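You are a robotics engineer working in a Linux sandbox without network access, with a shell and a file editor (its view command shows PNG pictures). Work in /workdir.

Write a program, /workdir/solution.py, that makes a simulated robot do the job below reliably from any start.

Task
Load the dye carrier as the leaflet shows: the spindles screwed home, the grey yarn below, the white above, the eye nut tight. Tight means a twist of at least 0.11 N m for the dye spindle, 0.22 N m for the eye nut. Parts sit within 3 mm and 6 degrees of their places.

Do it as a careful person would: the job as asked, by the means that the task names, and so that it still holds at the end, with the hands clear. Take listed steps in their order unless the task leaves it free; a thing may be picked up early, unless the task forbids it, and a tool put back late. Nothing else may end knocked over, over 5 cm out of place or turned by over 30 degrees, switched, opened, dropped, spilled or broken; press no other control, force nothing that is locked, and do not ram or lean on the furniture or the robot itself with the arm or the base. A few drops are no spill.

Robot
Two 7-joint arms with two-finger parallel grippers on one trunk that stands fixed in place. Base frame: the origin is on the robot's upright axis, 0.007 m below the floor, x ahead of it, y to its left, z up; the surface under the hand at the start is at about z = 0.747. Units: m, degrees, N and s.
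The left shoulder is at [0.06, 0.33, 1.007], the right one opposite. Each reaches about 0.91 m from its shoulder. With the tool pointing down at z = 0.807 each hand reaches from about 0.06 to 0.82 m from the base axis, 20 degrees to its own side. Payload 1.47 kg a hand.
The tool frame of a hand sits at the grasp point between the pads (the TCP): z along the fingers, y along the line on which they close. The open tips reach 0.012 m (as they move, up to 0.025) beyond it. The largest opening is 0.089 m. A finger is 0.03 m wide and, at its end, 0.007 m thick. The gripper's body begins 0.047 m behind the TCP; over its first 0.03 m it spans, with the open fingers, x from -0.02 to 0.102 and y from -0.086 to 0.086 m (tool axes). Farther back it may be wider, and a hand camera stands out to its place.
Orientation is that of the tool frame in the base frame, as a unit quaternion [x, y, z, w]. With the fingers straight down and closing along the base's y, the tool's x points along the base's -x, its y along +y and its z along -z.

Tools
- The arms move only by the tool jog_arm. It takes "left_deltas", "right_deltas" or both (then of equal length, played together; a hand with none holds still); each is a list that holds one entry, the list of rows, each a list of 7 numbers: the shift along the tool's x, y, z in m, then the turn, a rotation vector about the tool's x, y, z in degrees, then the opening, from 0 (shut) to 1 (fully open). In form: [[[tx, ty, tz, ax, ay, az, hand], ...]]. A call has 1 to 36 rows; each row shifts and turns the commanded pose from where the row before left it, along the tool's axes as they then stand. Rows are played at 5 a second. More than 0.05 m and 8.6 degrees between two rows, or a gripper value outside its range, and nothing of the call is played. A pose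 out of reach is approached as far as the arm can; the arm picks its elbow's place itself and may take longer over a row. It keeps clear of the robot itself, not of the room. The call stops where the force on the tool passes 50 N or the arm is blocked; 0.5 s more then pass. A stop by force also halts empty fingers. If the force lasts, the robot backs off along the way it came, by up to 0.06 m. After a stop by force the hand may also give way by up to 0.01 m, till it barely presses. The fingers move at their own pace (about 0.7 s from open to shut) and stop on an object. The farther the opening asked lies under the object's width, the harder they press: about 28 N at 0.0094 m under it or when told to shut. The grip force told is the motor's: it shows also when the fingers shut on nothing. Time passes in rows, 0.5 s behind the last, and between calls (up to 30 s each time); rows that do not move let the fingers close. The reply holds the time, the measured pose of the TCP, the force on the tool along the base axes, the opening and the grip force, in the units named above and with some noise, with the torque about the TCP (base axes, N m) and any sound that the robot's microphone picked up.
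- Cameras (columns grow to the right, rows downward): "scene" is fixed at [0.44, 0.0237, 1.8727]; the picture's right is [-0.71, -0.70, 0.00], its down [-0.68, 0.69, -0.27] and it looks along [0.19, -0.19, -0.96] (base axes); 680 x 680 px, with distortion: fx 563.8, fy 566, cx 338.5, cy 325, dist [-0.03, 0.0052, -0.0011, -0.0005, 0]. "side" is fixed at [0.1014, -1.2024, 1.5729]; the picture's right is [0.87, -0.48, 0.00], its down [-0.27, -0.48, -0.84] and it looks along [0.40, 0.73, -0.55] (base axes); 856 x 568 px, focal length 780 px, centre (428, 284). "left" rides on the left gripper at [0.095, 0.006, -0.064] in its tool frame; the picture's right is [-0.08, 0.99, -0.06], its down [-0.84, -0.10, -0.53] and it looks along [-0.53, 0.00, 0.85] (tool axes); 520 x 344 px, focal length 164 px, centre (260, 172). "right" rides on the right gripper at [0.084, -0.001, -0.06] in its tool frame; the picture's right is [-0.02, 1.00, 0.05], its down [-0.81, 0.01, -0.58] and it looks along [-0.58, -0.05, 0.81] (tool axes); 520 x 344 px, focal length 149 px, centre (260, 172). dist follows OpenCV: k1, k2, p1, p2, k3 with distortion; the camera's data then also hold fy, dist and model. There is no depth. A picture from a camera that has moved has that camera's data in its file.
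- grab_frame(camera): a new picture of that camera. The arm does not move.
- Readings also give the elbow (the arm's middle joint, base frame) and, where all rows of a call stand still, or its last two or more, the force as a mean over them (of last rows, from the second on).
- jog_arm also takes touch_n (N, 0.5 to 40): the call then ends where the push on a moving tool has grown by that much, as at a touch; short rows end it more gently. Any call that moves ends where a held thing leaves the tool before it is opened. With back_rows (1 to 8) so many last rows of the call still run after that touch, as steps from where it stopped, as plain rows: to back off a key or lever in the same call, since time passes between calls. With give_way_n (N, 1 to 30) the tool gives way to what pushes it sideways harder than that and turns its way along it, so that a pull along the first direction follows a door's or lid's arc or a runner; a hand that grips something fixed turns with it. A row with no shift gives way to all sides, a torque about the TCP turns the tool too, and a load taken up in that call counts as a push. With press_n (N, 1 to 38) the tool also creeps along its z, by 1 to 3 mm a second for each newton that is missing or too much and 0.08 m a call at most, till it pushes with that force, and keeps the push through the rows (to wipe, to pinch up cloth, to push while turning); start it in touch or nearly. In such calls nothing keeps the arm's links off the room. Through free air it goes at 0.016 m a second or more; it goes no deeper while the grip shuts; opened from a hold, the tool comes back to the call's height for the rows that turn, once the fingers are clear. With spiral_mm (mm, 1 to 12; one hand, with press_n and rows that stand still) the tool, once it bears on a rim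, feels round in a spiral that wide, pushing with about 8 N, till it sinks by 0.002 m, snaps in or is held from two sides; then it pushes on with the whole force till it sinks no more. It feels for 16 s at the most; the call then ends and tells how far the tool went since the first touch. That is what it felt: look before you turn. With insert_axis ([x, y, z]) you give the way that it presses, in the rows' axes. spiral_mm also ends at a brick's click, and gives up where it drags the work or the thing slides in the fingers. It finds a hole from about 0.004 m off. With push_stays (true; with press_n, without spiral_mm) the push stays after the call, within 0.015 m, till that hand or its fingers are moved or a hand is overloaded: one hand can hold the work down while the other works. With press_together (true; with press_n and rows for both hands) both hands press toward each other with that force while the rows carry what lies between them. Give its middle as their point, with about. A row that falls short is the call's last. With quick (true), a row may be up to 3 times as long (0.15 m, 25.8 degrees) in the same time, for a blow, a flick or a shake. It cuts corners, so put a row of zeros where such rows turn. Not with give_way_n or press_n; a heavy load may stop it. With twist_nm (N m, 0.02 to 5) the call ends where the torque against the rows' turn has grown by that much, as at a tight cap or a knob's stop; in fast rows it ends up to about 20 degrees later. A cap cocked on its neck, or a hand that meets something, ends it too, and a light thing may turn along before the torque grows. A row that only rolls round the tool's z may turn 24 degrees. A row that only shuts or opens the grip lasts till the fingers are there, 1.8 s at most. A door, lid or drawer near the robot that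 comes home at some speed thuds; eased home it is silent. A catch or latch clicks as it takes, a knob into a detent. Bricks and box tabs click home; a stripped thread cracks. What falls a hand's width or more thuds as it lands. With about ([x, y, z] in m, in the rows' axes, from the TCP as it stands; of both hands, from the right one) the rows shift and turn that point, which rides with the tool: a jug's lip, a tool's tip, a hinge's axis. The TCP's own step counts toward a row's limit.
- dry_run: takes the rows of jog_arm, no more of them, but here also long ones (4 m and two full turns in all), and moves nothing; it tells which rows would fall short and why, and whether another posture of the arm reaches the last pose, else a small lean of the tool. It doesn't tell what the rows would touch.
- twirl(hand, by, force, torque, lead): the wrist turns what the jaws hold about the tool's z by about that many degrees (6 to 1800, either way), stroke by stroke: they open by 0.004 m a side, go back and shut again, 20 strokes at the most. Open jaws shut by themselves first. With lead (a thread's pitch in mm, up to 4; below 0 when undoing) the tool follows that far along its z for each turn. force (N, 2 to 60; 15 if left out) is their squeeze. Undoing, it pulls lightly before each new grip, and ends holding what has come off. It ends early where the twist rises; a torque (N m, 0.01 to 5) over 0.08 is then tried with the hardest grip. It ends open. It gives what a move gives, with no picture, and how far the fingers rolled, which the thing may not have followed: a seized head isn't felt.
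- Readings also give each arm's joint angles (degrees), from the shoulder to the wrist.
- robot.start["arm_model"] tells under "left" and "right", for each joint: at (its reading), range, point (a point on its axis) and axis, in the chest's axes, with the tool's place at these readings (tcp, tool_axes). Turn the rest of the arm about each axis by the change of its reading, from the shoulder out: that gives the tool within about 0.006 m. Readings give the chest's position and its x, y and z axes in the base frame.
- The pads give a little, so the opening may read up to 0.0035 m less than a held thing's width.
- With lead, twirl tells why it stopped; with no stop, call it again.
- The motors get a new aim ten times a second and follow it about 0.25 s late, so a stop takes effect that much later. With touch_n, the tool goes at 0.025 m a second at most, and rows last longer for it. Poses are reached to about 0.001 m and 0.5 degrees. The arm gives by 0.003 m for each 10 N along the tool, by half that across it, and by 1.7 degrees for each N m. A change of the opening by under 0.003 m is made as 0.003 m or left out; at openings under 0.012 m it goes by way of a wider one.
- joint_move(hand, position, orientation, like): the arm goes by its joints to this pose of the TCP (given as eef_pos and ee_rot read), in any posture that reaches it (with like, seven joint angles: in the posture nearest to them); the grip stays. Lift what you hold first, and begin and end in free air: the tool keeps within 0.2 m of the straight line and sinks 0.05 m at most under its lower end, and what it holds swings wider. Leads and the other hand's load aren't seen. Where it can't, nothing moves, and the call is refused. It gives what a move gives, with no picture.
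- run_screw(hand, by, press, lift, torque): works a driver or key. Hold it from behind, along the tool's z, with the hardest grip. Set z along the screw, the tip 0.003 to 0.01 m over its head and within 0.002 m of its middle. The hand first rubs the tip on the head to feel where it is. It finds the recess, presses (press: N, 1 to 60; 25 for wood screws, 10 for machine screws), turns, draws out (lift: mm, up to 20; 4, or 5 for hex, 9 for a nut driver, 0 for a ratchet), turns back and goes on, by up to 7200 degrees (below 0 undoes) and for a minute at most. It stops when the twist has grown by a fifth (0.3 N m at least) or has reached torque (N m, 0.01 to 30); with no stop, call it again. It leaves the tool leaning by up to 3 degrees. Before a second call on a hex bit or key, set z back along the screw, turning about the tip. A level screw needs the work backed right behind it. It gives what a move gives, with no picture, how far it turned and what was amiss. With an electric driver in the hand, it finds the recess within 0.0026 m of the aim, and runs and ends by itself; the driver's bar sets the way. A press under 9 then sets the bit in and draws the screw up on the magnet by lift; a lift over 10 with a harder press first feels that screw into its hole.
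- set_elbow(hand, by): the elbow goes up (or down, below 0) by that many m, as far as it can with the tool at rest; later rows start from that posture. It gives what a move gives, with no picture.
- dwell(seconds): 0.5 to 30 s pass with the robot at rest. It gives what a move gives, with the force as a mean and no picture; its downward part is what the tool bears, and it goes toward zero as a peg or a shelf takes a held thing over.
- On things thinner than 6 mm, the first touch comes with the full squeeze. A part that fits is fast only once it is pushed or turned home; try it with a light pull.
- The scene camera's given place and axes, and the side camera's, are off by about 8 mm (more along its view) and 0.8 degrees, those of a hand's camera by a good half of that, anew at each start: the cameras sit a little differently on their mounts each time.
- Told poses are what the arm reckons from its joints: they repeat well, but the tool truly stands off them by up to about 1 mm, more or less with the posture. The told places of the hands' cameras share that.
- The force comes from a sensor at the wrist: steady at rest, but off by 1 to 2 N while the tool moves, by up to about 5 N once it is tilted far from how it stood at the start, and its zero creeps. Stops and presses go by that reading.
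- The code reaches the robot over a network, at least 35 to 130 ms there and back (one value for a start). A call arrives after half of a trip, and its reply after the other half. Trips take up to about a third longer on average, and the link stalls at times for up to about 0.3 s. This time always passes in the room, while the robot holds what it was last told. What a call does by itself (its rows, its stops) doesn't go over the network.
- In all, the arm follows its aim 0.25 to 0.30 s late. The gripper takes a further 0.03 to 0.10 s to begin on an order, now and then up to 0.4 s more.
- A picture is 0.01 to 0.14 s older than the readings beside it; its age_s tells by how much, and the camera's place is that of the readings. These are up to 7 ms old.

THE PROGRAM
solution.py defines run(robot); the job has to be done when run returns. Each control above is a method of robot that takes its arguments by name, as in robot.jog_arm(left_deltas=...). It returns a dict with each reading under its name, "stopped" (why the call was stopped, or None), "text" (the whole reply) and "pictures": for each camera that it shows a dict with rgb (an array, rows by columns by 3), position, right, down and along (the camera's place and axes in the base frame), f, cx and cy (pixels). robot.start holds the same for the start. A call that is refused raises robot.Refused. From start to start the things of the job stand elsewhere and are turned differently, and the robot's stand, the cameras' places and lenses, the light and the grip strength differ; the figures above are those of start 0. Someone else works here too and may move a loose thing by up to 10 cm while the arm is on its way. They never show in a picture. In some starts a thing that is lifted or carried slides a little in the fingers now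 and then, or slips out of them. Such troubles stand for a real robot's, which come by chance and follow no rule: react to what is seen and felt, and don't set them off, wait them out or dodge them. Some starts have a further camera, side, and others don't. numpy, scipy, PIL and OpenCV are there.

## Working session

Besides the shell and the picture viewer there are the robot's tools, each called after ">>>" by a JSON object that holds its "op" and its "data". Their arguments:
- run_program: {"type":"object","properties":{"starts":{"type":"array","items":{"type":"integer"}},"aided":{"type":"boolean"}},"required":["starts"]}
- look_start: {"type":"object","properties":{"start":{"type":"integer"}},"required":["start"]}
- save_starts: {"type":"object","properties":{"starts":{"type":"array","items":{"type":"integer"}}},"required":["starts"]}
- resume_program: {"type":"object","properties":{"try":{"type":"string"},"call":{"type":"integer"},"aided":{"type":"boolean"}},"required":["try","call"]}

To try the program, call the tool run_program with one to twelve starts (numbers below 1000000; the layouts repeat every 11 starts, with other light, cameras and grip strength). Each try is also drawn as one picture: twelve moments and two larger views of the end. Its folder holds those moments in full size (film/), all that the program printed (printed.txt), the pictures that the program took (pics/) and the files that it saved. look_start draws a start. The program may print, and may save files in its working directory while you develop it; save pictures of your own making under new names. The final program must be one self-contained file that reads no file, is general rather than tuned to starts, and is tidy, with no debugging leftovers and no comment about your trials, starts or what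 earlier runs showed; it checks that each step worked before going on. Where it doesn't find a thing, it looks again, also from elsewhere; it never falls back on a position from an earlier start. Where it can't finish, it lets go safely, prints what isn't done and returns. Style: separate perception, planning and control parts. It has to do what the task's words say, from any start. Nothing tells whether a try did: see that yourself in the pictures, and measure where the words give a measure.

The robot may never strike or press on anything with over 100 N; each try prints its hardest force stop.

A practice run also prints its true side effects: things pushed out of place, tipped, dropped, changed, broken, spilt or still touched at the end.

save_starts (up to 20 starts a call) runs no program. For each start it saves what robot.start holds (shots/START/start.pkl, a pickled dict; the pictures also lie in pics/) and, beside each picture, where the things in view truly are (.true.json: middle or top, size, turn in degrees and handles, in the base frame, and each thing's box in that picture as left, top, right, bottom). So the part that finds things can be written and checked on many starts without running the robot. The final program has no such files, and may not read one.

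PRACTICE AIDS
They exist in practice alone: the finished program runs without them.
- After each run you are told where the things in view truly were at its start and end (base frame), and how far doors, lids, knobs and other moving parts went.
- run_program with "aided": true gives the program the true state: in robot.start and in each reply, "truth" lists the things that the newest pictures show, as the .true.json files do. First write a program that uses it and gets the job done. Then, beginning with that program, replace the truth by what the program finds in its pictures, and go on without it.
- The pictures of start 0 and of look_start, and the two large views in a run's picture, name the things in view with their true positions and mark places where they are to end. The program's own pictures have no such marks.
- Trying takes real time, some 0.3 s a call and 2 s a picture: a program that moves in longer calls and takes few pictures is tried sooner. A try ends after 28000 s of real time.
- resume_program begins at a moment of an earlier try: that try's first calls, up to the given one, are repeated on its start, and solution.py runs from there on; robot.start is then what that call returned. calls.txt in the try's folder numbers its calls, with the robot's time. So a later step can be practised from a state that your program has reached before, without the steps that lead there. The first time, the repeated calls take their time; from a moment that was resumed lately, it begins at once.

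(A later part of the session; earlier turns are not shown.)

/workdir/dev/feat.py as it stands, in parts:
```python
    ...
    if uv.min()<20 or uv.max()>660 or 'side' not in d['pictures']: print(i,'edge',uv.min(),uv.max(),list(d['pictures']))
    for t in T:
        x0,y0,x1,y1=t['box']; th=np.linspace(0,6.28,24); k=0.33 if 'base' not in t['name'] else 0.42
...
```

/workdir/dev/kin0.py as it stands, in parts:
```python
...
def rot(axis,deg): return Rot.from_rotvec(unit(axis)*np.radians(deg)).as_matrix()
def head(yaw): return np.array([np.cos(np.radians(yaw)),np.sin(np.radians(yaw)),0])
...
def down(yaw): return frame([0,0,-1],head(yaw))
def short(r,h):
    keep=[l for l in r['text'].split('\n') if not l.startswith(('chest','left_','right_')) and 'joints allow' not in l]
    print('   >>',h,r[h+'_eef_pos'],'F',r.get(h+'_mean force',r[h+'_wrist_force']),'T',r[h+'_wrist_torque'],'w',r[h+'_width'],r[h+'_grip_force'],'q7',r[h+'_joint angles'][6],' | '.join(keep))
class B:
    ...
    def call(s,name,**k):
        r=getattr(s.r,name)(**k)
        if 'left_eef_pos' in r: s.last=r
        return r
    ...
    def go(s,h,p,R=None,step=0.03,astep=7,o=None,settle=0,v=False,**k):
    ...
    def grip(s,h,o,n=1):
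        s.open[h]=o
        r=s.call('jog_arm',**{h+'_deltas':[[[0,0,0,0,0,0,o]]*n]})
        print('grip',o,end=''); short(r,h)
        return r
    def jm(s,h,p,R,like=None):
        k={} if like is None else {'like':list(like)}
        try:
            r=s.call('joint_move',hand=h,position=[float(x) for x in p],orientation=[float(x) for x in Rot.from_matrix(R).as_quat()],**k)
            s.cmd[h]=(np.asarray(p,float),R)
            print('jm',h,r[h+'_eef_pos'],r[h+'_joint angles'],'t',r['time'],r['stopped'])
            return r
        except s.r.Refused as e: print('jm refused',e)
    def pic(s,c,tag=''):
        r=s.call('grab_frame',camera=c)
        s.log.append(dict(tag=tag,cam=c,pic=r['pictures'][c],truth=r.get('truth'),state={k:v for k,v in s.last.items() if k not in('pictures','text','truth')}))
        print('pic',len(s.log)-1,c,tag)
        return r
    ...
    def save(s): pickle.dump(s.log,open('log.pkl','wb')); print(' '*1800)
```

View /workdir/v/a.png

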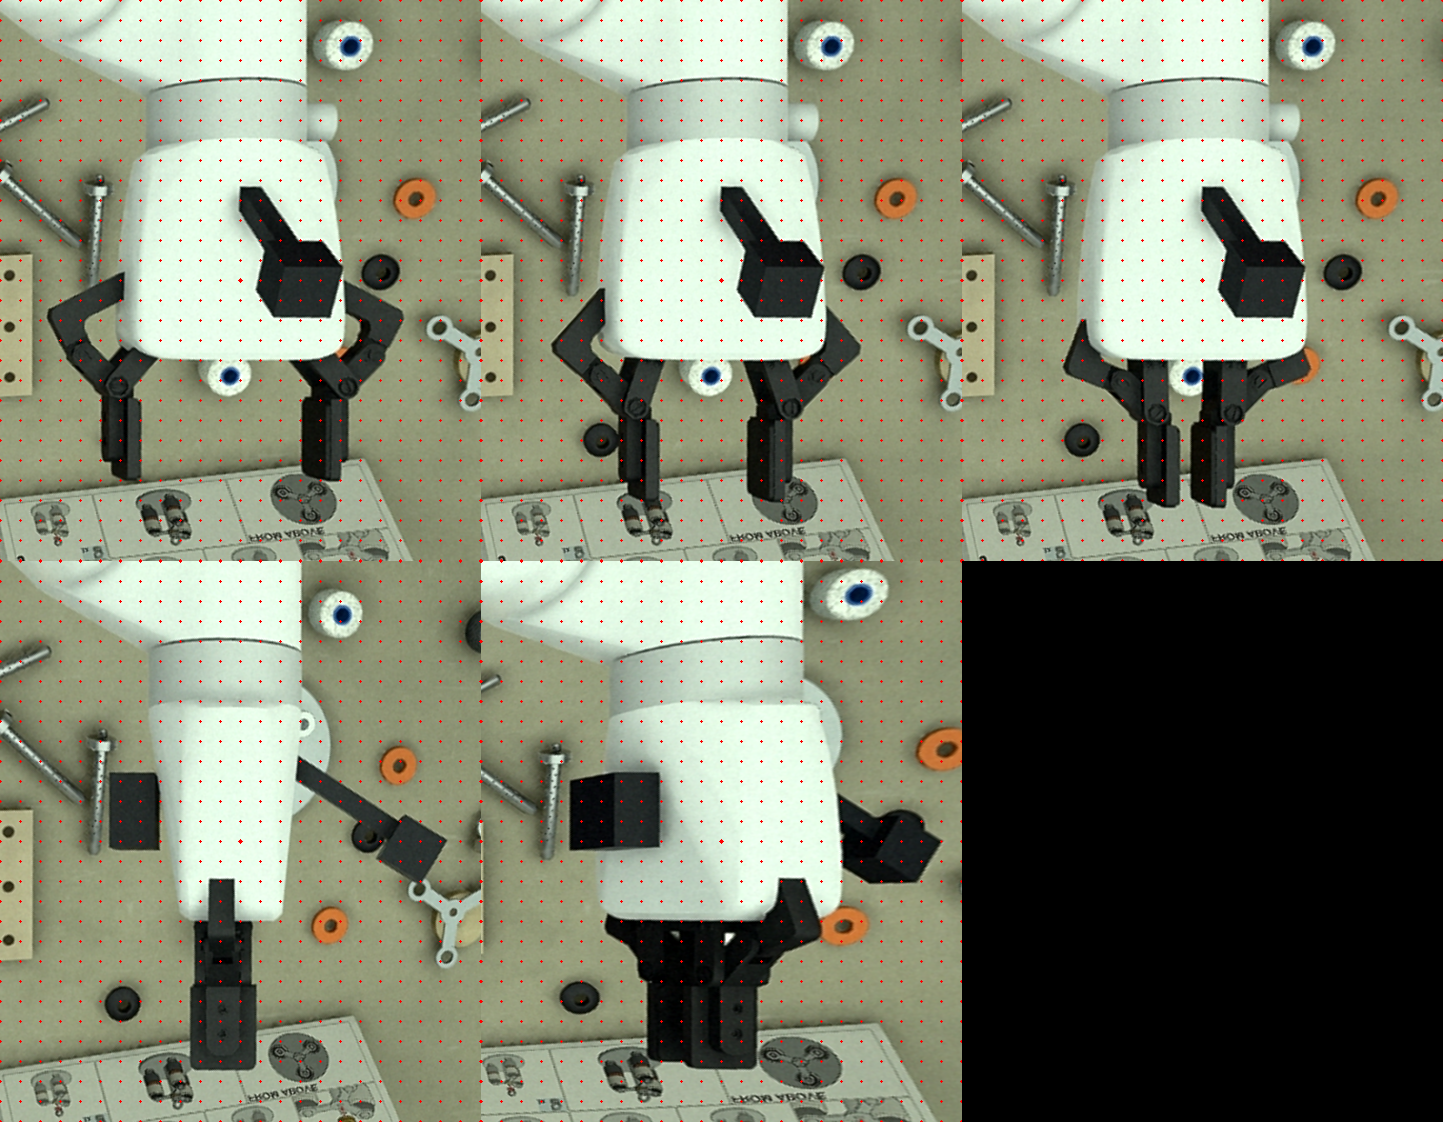

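```bash
cd /workdir && rm v/a.png; sed -i "s/    for t in T:/    for t in [t for t in T if 'box' in t]:/" dev/feat.py && python3 dev/feat.py
```

```text
table [[131.62, 159.1, 202.18], [125.72, 150.72, 191.58], [105.58, 127.81, 164.44]]
carrier base [[0.11, 0.29, 0.42], [-0.12, -0.07, -0.04], [0.15, 0.2, 0.28]]
grey trial package [[-0.59, -0.34, -0.15], [-0.23, -0.12, -0.06], [0.19, 0.25, 0.35]]
white trial package [[-0.06, 0.31, 0.51], [-0.12, -0.06, -0.01], [0.11, 0.17, 0.32]]
package spacer [[-0.49, -0.27, -0.0], [0.41, 0.52, 0.65], [-1.37, -0.92, -0.5]]
sealing cone [[-1.38, -1.18, -0.97], [-0.17, -0.09, -0.03], [0.06, 0.21, 0.31]]
star plate [[-0.17, -0.04, 0.04], [-0.02, 0.0, 0.09], [-0.09, -0.0, 0.04]]
thick washer [[-0.24, -0.03, 0.16], [0.08, 0.14, 0.21], [-0.88, -0.65, -0.46]]
dye spindle [[-0.43, -0.15, -0.06], [-0.03, -0.0, 0.13], [-0.08, 0.0, 0.08]]
```

View /workdir/v/a.png

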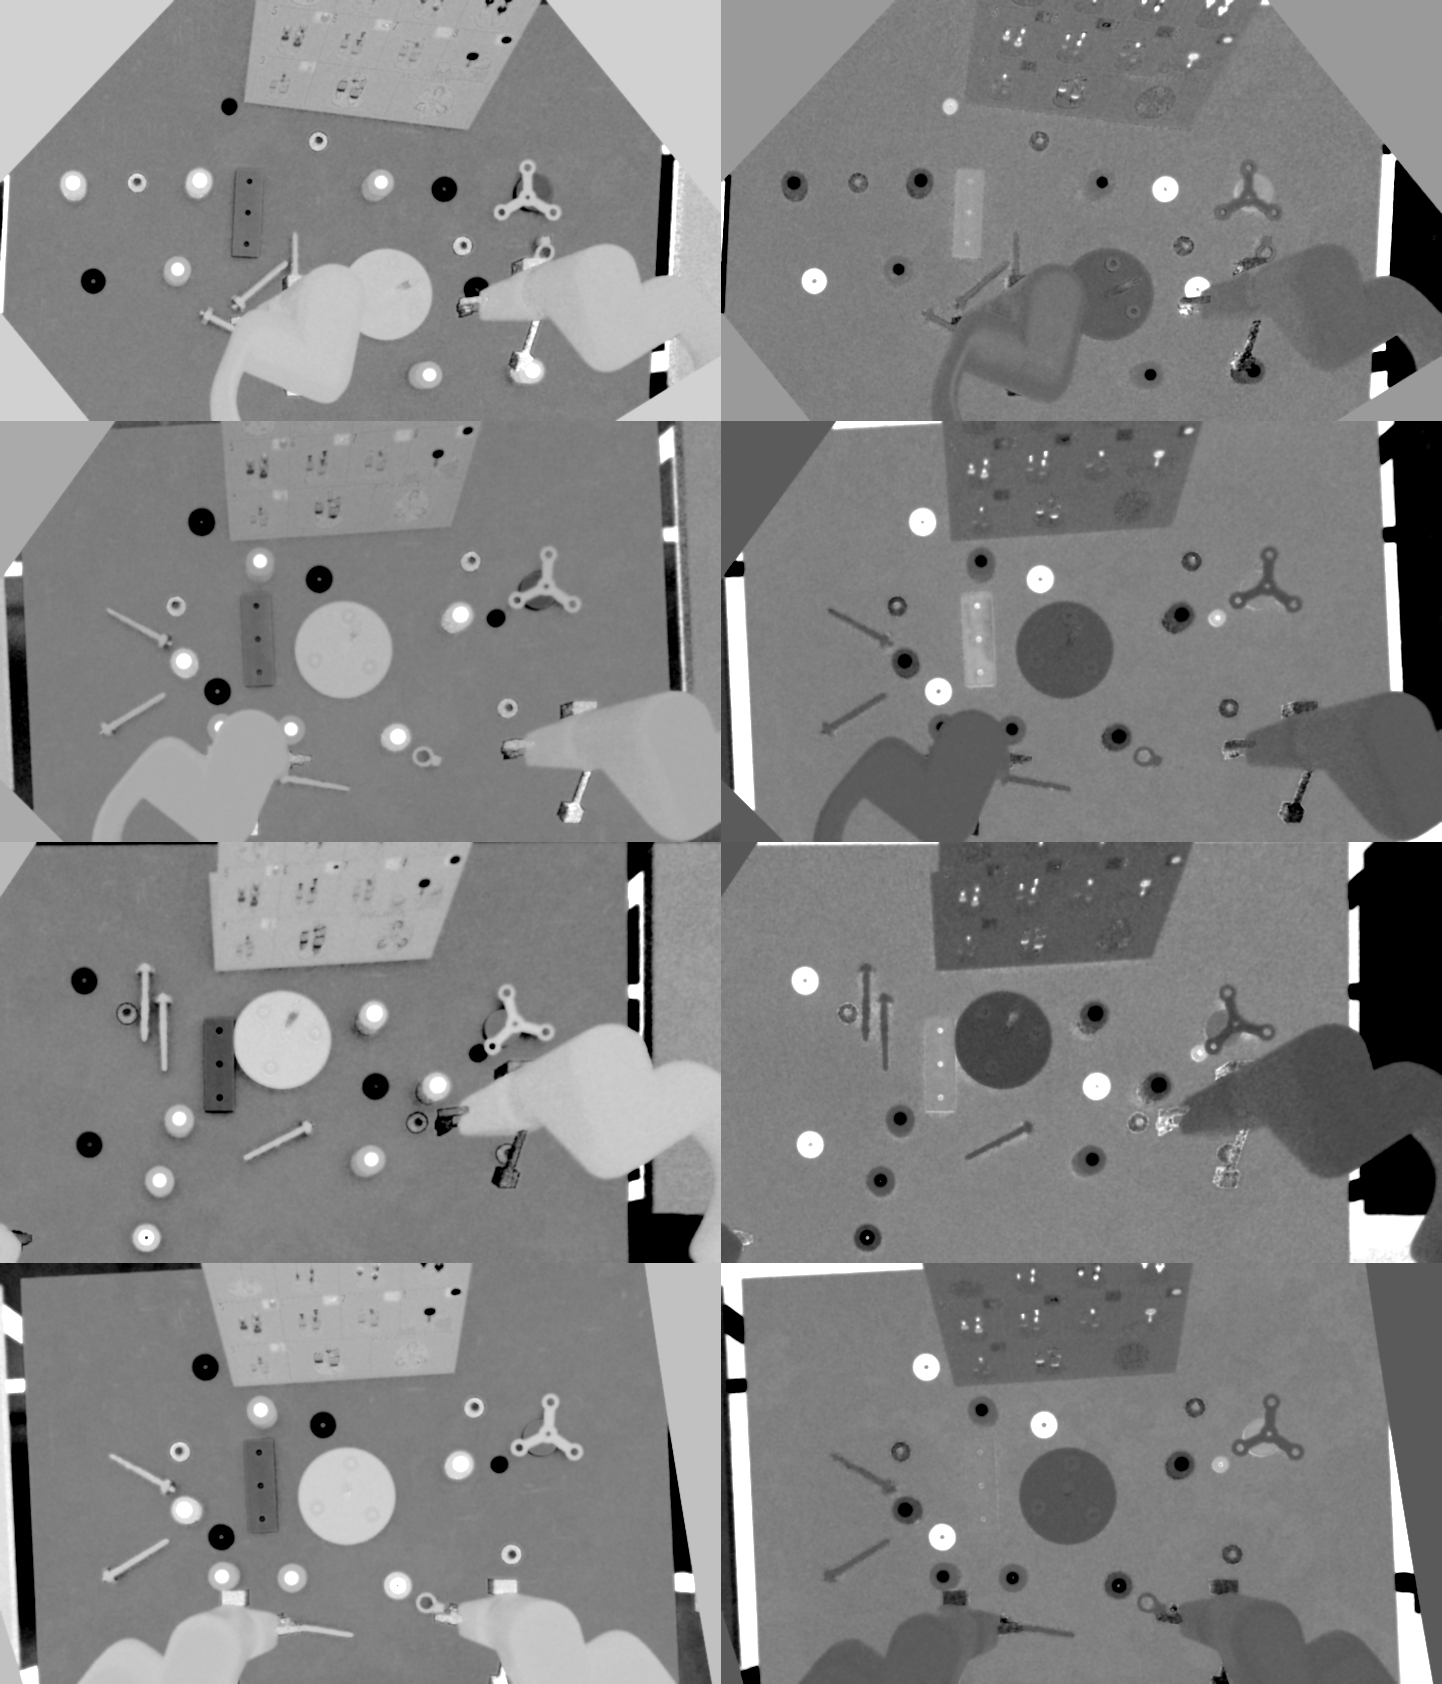

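```bash
cd /workdir
cat > dev/e7.py <<'EOF'
def run(robot):
    b=B(robot)
    def park(h):
        s=1 if h=='left' else -1
        b.jm(h,[0.08,0.70*s,1.05],down(87*s),like=[-87,-20,0,120,0,80,0])
    def look(h,target,cam,tag,yaw=None,tilt=0):
        R=down(yaw)@rot([0,1,0],tilt)
        p=np.array(cam)-R@[0.09,0,-0.062]
        b.go(h,p,R,step=0.045,astep=8,settle=1); b.pic(h,tag)
    try:
        park('right'); park('left'); b.pic('scene','survey'); b.pic('side','survey')
        c=np.array([0.511,-0.063,0.76])
        for h,spot,az in (('left',[0.40,0.42,0],-40),('right',[0.46,-0.45,0],30)):
            spot=np.array(spot)
            b.jm(h,spot+[0,0,1.0],down(0),like=[0,-20,0,120,0,80,0])
            b.go(h,spot+[0,0,0.79],step=0.045)
            for o in (1,0.6,0.2):
                b.grip(h,o); b.pic(h,'fingers')
                b.go(h,spot+[0,0,0.75],step=0.002,touch_n=4); r=b.call('dwell',seconds=0.5); short(r,h)
                b.go(h,b.cmd[h][0]-[0,0,0.001],settle=3,v=True)
                b.go(h,spot+[0,0,0.79])
            b.go(h,spot+[0,0,1.0],step=0.045,o=1)
            for dy,r,z,t in ((0,0.05,1.03,0),(120,0.09,1.02,0),(-120,0.09,1.02,0),(-60,0.12,1.12,0),(0,-0.1,1.05,50),(60,0.15,1.02,0)):
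                look(h,c,c*[1,1,0]+head(az+dy)*r+[0,0,z],'base',az+dy,t)
            b.go(h,spot+[0,0,1.0],down(0),step=0.045)
            if h=='left':
                look(h,0,[0.565,0.118,0.95],'spindle',0,10)
                look(h,0,[0.51,0.118,0.87],'spindle',0,30)
                look(h,0,[0.63,0.118,0.87],'spindle',0,30)
                look(h,0,[0.565,0.118,0.88],'spindle',-90,0)
                look(h,0,[0.565,0.25,0.95],'rack',0,30)
                look(h,0,[0.63,0.43,0.95],'cone',0,30)
                look(h,0,[0.64,0.45,0.875],'cone',0,45)
                look(h,0,[0.63,0.45,0.95],'cone',0,30)
                look(h,0,[0.66,0.60,0.95],'cone',110,0)
                look(h,0,[0.62,0.56,0.84],'cone',120,0)
                look(h,0,[0.62,0.56,1.0],'cone',120,0)
            else:
                n=np.array([0.60,-0.375,0])
                look(h,0,n+[0,0,0.95],'nut',0,10)
                for y,r,z in ((0,0.0,0.87),(90,0.06,0.87),(150,0.06,0.87),(0,0.06,0.87),(-90,0.06,0.87)):
                    look(h,0,n+head(y)*r+[0,0,z],'nut',y,0)
                look(h,0,[0.715,-0.341,0.92],'star',0,20)
                look(h,0,[0.66,-0.341,0.89],'star',0,40)
                look(h,0,[0.715,-0.40,0.89],'star',-90,0)
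                look(h,0,[0.6,-0.40,1.05],'star',-90,0)
            park(h)
    finally:
        b.save()
EOF
cat dev/kin0.py dev/e7.py > solution.py
```

```text
(no output)
```

>>> {"op": "run_program", "data": {"starts": [4], "aided": true}}

```text
start 4: the program ran to its end; ended at 160 s after 116 calls; force stops 2, the hardest at 93 N; side effects: none; picture: runs/012_start4/film.png
truly, at the start (base frame, m): carrier base middle [0.511, -0.063, 0.834], turned -97.0 degrees; grey trial package middle [0.724, 0.553, 0.77], turned -179.0 degrees; white trial package middle [0.35, -0.134, 0.77], turned -162.0 degrees; package spacer middle [0.521, -0.246, 0.753], turned 72.0 degrees; sealing cone middle [0.736, 0.429, 0.755], turned 51.0 degrees; grey trial package middle [0.356, -0.335, 0.77], turned 34.0 degrees; white trial package middle [0.557, 0.352, 0.77], turned -71.0 degrees; package spacer middle [0.542, 0.517, 0.753], turned 59.0 degrees; sealing cone middle [0.608, -0.218, 0.755], turned 108.0 degrees; grey trial package middle [0.728, 0.308, 0.77], turned 70.0 degrees; white trial package middle [0.723, -0.043, 0.77], turned 58.0 degrees; package spacer middle [0.721, -0.182, 0.753], turned -165.0 degrees; sealing cone middle [0.817, 0.068, 0.755], turned 18.0 degrees; star plate middle [0.714, -0.341, 0.765], turned -91.0 degrees; thick washer middle [0.887, 0.245, 0.752], turned 103.0 degrees; dye spindle middle [0.565, 0.118, 0.76], turned -77.0 degrees
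truly, at the end (base frame, m): carrier base middle [0.462, -0.039, 0.834], turned -99.0 degrees; grey trial package middle [0.724, 0.553, 0.77], turned -179.0 degrees; white trial package middle [0.35, -0.134, 0.77], turned -162.0 degrees; package spacer middle [0.521, -0.246, 0.753], turned 72.0 degrees; sealing cone middle [0.736, 0.429, 0.755], turned 51.0 degrees; grey trial package middle [0.356, -0.335, 0.77], turned 34.0 degrees; white trial package middle [0.557, 0.352, 0.77], turned -71.0 degrees; package spacer middle [0.542, 0.517, 0.753], turned 59.0 degrees; sealing cone middle [0.608, -0.218, 0.755], turned 108.0 degrees; grey trial package middle [0.728, 0.308, 0.77], turned 70.0 degrees; white trial package middle [0.723, -0.043, 0.77], turned 58.0 degrees; package spacer middle [0.721, -0.182, 0.753], turned -165.0 degrees; sealing cone middle [0.817, 0.068, 0.755], turned 18.0 degrees; star plate middle [0.714, -0.341, 0.765], turned -91.0 degrees; thick washer middle [0.887, 0.245, 0.752], turned 103.0 degrees; dye spindle middle [0.535, 0.082, 0.761], turned -88.0 degrees
0.4] w 0.0888 t 147.9 ['stops so far: 2, the hardest at 93 N']
pic 37 right star
go right [ 0.6296 -0.3413  0.7882] err [-1.3 -0.3  3.5] ang [-0.54 -0.24 -0.2 ] F [0.0, 1.6, -0.6] w 0.0888 t 149.5 ['stops so far: 2, the hardest at 93 N']
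pic 38 right star
go right [ 0.7137 -0.3101  0.831 ] err [-1.3 -0.1  3. ] ang [-0.32 -0.   -0.4 ] F [-0.7, 0.3, 0.2] w 0.0888 t 153.0 ['stops so far: 2, the hardest at 93 N']
pic 39 right star
go right [ 0.5986 -0.3083  0.9912] err [-1.4  1.7  3.2] ang [-0.41 -0.24 -0.32] F [-0.4, 0.5, 0.0] w 0.0888 t 155.0 ['stops so far: 2, the hardest at 93 N']
pic 40 right star
jm right [0.0796, -0.7001, 1.0498] [-84.2, -21.2, -2.4, 124.4, -0.6, 76.8, 0.5] t 160.0 None
```

```bash
cd /workdir && cat $(ls -d runs/*_start* | tail -1)/printed.txt | grep -v '^pic\|^ *$\|^grip\|>>' | cut -c1-150
```

```text
jm right [0.0803, -0.7001, 1.0498] [-84.1, -21.2, -2.4, 124.4, -0.7, 76.7, 0.6] t 3.7 None
jm left [0.0797, 0.6996, 1.0502] [-84.0, -21.2, -2.4, 124.3, -1.0, 77.0, 1.1] t 7.6 None
jm left [0.4003, 0.4202, 1.0004] [-13.1, -24.0, -1.4, 134.8, -0.8, 69.4, -14.2] t 10.9 None
go left [0.4002 0.42   0.7609] err [ 0.2  0.  10.9] ang [0. 0. 0.] F [0.2, 0.1, 0.1] w 0.0888 t 18.4 ["stopped in row 17 (left hand): the force on the
go left [0.4005 0.42   0.7608] err [ 0.5 -0.   0.9] ang [0. 0. 0.] F [0.0, 0.1, 2.6] w 0.0888 t 20.9 []
go left [0.4    0.4203 0.7711] err [ 0.   0.3 21.1] ang [0. 0. 0.] F [0.2, 0.2, 0.0] w 0.0528 t 26.3 ["stopped in row 12 (left hand): the force on the
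go left [0.4002 0.4203 0.771 ] err [0.2 0.3 0.9] ang [0. 0. 0.] F [-0.5, -0.1, 2.6] w 0.0528 t 28.9 []
go left [0.4006 0.4203 0.774 ] err [ 0.6  0.3 24. ] ang [ 0.   -0.11 -0.11] F [0.2, 0.0, 0.4] w 0.018 t 33.8 ["stopped in row 11 (left hand): the forc
go left [0.4005 0.4203 0.774 ] err [0.5 0.3 1. ] ang [0. 0. 0.] F [-0.5, -0.1, 2.8] w 0.018 t 36.3 []
go left [ 0.5103 -0.0642  0.9588] err [-0.7 -1.2  0.8] ang [  0.15  -0.21 -29.87] F [0.1, -0.3, -0.1] w 0.0888 t 49.4 ['left hand out of reach, approa
go left [ 0.5111 -0.0633  0.958 ] err [   5.3   29.2 -100. ] ang [  0.     0.   -89.76] F [-0.1, 0.1, 0.1] w 0.0888 t 50.4 ['left hand out of reach, a
go left [ 0.5115 -0.0628  0.9573] err [ 85.  -70.7  16.1] ang [  60.23  -27.56 -136.95] F [-0.1, -0.2, 0.0] w 0.0888 t 51.3 ['left hand out of reach, 
go left [ 0.5102 -0.0631  0.9559] err [-57.2 -20.6  -2.1] ang [  0.     0.   150.82] F [0.1, -0.1, 0.0] w 0.0888 t 52.3 ['left hand out of reach, appr
go left [ 0.5091 -0.0639  0.9559] err [ 109.1 -483.9  -44.1] ang [  0.     0.   170.82] F [0.1, 0.0, -0.1] w 0.0888 t 53.2 ['left hand out of reach, a
go left [0.473  0.2478 0.8286] err [-14.1 129.8 -44.7] ang [  0.36   0.39 170.47] F [0.0, -0.1, -0.1] w 0.0888 t 55.8 []
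go left [0.4943 0.2407 0.7653] err [ 31.2 122.7  -6. ] ang [ -7.69   0.5  169.7 ] F [-1.0, 0.5, 3.9] w 0.0893 t 57.3 ['stops so far: 1, the hardest at
go left [0.5833 0.1183 0.7715] err [0.2 0.3 0.2] ang [ 0.08 -0.38  0.14] F [0.0, -0.2, 3.5] w 0.0893 t 62.6 ['stops so far: 1, the hardest at 93 N']
go left [0.5646 0.209  0.8164] err [-0.4  1.  -1.6] ang [-0.    0.16  0.16] F [0.1, 0.0, 0.0] w 0.0888 t 66.0 ['stops so far: 1, the hardest at 93 N']
go left [0.5175 0.2511 0.8504] err [-0.6  1.1 -0.9] ang [0.19 0.2  0.17] F [0.2, -0.2, 0.2] w 0.0888 t 69.3 ['stops so far: 1, the hardest at 93 N']
go left [0.5829 0.4309 0.8501] err [-0.2  0.9 -1.2] ang [0.22 0.2  0.06] F [-0.3, -0.5, 0.3] w 0.0888 t 71.3 ['stops so far: 1, the hardest at 93 N']
go left [0.6199 0.4511 0.7679] err [-0.3  1.1  0.4] ang [-0.04 -0.13  0.11] F [0.6, -0.8, 3.1] w 0.0888 t 72.8 ['stops so far: 1, the hardest at 93 N'
go left [0.5824 0.4512 0.8505] err [-0.7  1.2 -0.8] ang [0.27 0.09 0.31] F [0.2, -0.4, 0.0] w 0.0888 t 74.3 ['stops so far: 1, the hardest at 93 N']
go left [0.6892 0.5173 0.8871] err [-1.6  1.9 -0.9] ang [0.07 0.09 0.2 ] F [0.1, 0.0, 0.2] w 0.0888 t 78.3 ['stops so far: 1, the hardest at 93 N']
go left [0.664  0.4831 0.7763] err [-1.   1.  -1.7] ang [-0.1   0.06 -0.  ] F [0.1, -0.2, 0.1] w 0.0888 t 79.8 ['stops so far: 1, the hardest at 93 N'
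go left [0.664  0.4829 0.9374] err [-1.   0.8 -0.6] ang [-0.1   0.06 -0.  ] F [0.0, 0.0, 0.0] w 0.0888 t 81.6 ['stops so far: 1, the hardest at 93 N']
jm left [0.0799, 0.6998, 1.0498] [-84.0, -21.1, -2.5, 124.3, -0.8, 76.8, 1.0] t 84.7 None
jm right [0.4605, -0.4496, 1.0001] [-4.4, -11.3, -11.3, 123.3, -2.4, 67.8, -14.6] t 87.3 None
go right [ 0.4599 -0.45    0.7904] err [-0.1  0.   0.4] ang [ 0.    0.   -0.11] F [-0.1, 0.3, 0.5] w 0.0888 t 88.9 ['stops so far: 1, the hardest at 9
go right [ 0.4603 -0.4504  0.7609] err [ 0.3 -0.4 10.9] ang [ 0.    0.   -0.11] F [-0.4, 0.3, 0.2] w 0.0888 t 93.9 ['stops so far: 1, the hardest at 9
go right [ 0.4604 -0.4504  0.7609] err [ 0.4 -0.4  1. ] ang [ 0.    0.   -0.11] F [-0.9, 0.5, 2.8] w 0.0888 t 96.5 ['stops so far: 1, the hardest at 9
go right [ 0.4599 -0.45    0.7897] err [-0.1  0.  -0.3] ang [ 0.   -0.11 -0.11] F [-0.5, -0.2, -0.1] w 0.0888 t 97.7 ['stops so far: 1, the hardest at
go right [ 0.4604 -0.4503  0.7708] err [ 0.4 -0.3 20.8] ang [0. 0. 0.] F [-0.5, 0.4, 0.5] w 0.0528 t 102.0 ['stops so far: 1, the hardest at 93 N', "s
go right [ 0.4603 -0.4499  0.7708] err [0.3 0.1 1. ] ang [ 0.    0.   -0.11] F [-0.6, -0.3, 3.0] w 0.0528 t 104.6 ['stops so far: 1, the hardest at 93
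go right [ 0.4589 -0.4498  0.7896] err [-1.1  0.2 -0.4] ang [0. 0. 0.] F [-0.4, 0.1, -0.6] w 0.0528 t 105.4 ['stops so far: 1, the hardest at 93 N']
go right [ 0.4603 -0.45    0.7737] err [ 0.3  0.  23.7] ang [ 0.    0.   -0.11] F [-0.1, 0.3, 0.2] w 0.018 t 109.6 ['stops so far: 1, the hardest at 9
go right [ 0.4602 -0.45    0.7737] err [ 0.2 -0.   1. ] ang [ 0.    0.   -0.11] F [-0.8, 0.5, 2.5] w 0.018 t 112.1 ['stops so far: 1, the hardest at 9
go right [ 0.4593 -0.4497  0.79  ] err [-0.7  0.3  0. ] ang [ 0.    0.   -0.11] F [-0.5, 0.1, -0.5] w 0.018 t 113.1 ['stops so far: 1, the hardest at 
go right [ 0.4597 -0.4498  1.0003] err [-0.3  0.2  0.3] ang [-0.11 -0.34 -0.11] F [-0.3, 0.3, 0.2] w 0.0888 t 114.9 ['stops so far: 1, the hardest at 
go right [ 0.4767 -0.0836  0.9677] err [ 0.3 -0.6 -0.3] ang [ 0.03 -0.11 -0.2 ] F [-0.3, 0.0, 0.2] w 0.0888 t 118.3 ['stops so far: 1, the hardest at 
go right [ 0.5114 -0.0639  0.9579] err [ 0.4 -0.9 -0.1] ang [-0.11  0.03 -0.13] F [-0.2, 0.2, -0.2] w 0.0888 t 122.5 ['stops so far: 1, the hardest at
go right [ 0.5102 -0.0627  0.9578] err [-0.8  0.3 -0.2] ang [  0.    -0.16 -18.55] F [-0.2, 0.3, 0.0] w 0.0888 t 127.0 ['right hand out of reach, appr
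go right [ 0.5108 -0.0635  0.9578] err [ -26.2   14.5 -100.2] ang [  0.09  -0.15 -78.55] F [-0.4, 0.3, -0.2] w 0.0888 t 128.7 ['right hand out of reac
go right [ 0.5107 -0.0635  0.9578] err [95.3 54.7 16.6] ang [  40.43   49.14 -127.53] F [-0.4, 0.4, -0.1] w 0.0888 t 129.7 ['right hand out of reach, 
go right [ 0.5107 -0.0634  0.9578] err [ -0.3 -60.4  -0.2] ang [ -0.23   0.   161.45] F [-0.6, 0.4, -0.1] w 0.0888 t 130.6 ['right hand out of reach, 
go right [0.5895 0.1067 0.9748] err [129.5 556.7 -25.2] ang [  -0.     -0.31 -146.17] F [-0.1, 0.4, -0.2] w 0.0888 t 132.9 ['right hand out of reach, 
go right [0.5793 0.0098 0.848 ] err [ 57.2 384.8 -25.3] ang [ 6.0000e-02  2.1000e-01 -1.4616e+02] F [-0.4, -0.1, 0.0] w 0.0888 t 134.6 ['stops so far:
go right [0.5898 0.0162 0.783 ] err [ 79.8 391.2 -25. ] ang [  -0.15    0.15 -146.17] F [-0.4, 0.1, 0.0] w 0.0888 t 136.0 ['stops so far: 1, the harde
go right [0.5487 0.0144 0.7857] err [-51.3 419.4 -22.3] ang [ -2.59   1.69 155.89] F [-10.3, 10.7, 2.3] w 0.0888 t 137.7 ['right hand out of reach, ap
go right [0.5488 0.0143 0.7856] err [-77.2 404.3 -22.4] ang [-2.47  0.26 95.81] F [-10.4, 10.8, 2.6] w 0.0888 t 138.7 ['right hand out of reach, appro
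go right [ 0.5524 -0.0569  0.7866] err [-17.6 318.1 -21.4] ang [ 2.22 -0.52 99.16] F [4.6, -14.4, 6.5] w 0.0888 t 143.4 ['stops so far: 1, the hardest
go right [ 0.5481 -0.0561  0.79  ] err [-51.9 288.9 -18. ] ang [  2.36  -4.85 175.54] F [-0.4, 0.1, -0.4] w 0.0888 t 144.8 ['stops so far: 2, the hard
go right [ 0.6504 -0.3412  0.8344] err [-1.2 -0.2  3.4] ang [-0.32  0.08 -0.17] F [-0.1, 0.9, -0.4] w 0.0888 t 147.9 ['stops so far: 2, the hardest at
go right [ 0.6296 -0.3413  0.7882] err [-1.3 -0.3  3.5] ang [-0.54 -0.24 -0.2 ] F [0.0, 1.6, -0.6] w 0.0888 t 149.5 ['stops so far: 2, the hardest at 
go right [ 0.7137 -0.3101  0.831 ] err [-1.3 -0.1  3. ] ang [-0.32 -0.   -0.4 ] F [-0.7, 0.3, 0.2] w 0.0888 t 153.0 ['stops so far: 2, the hardest at 
go right [ 0.5986 -0.3083  0.9912] err [-1.4  1.7  3.2] ang [-0.41 -0.24 -0.32] F [-0.4, 0.5, 0.0] w 0.0888 t 155.0 ['stops so far: 2, the hardest at 
jm right [0.0796, -0.7001, 1.0498] [-84.2, -21.2, -2.4, 124.4, -0.6, 76.8, 0.5] t 160.0 None
```

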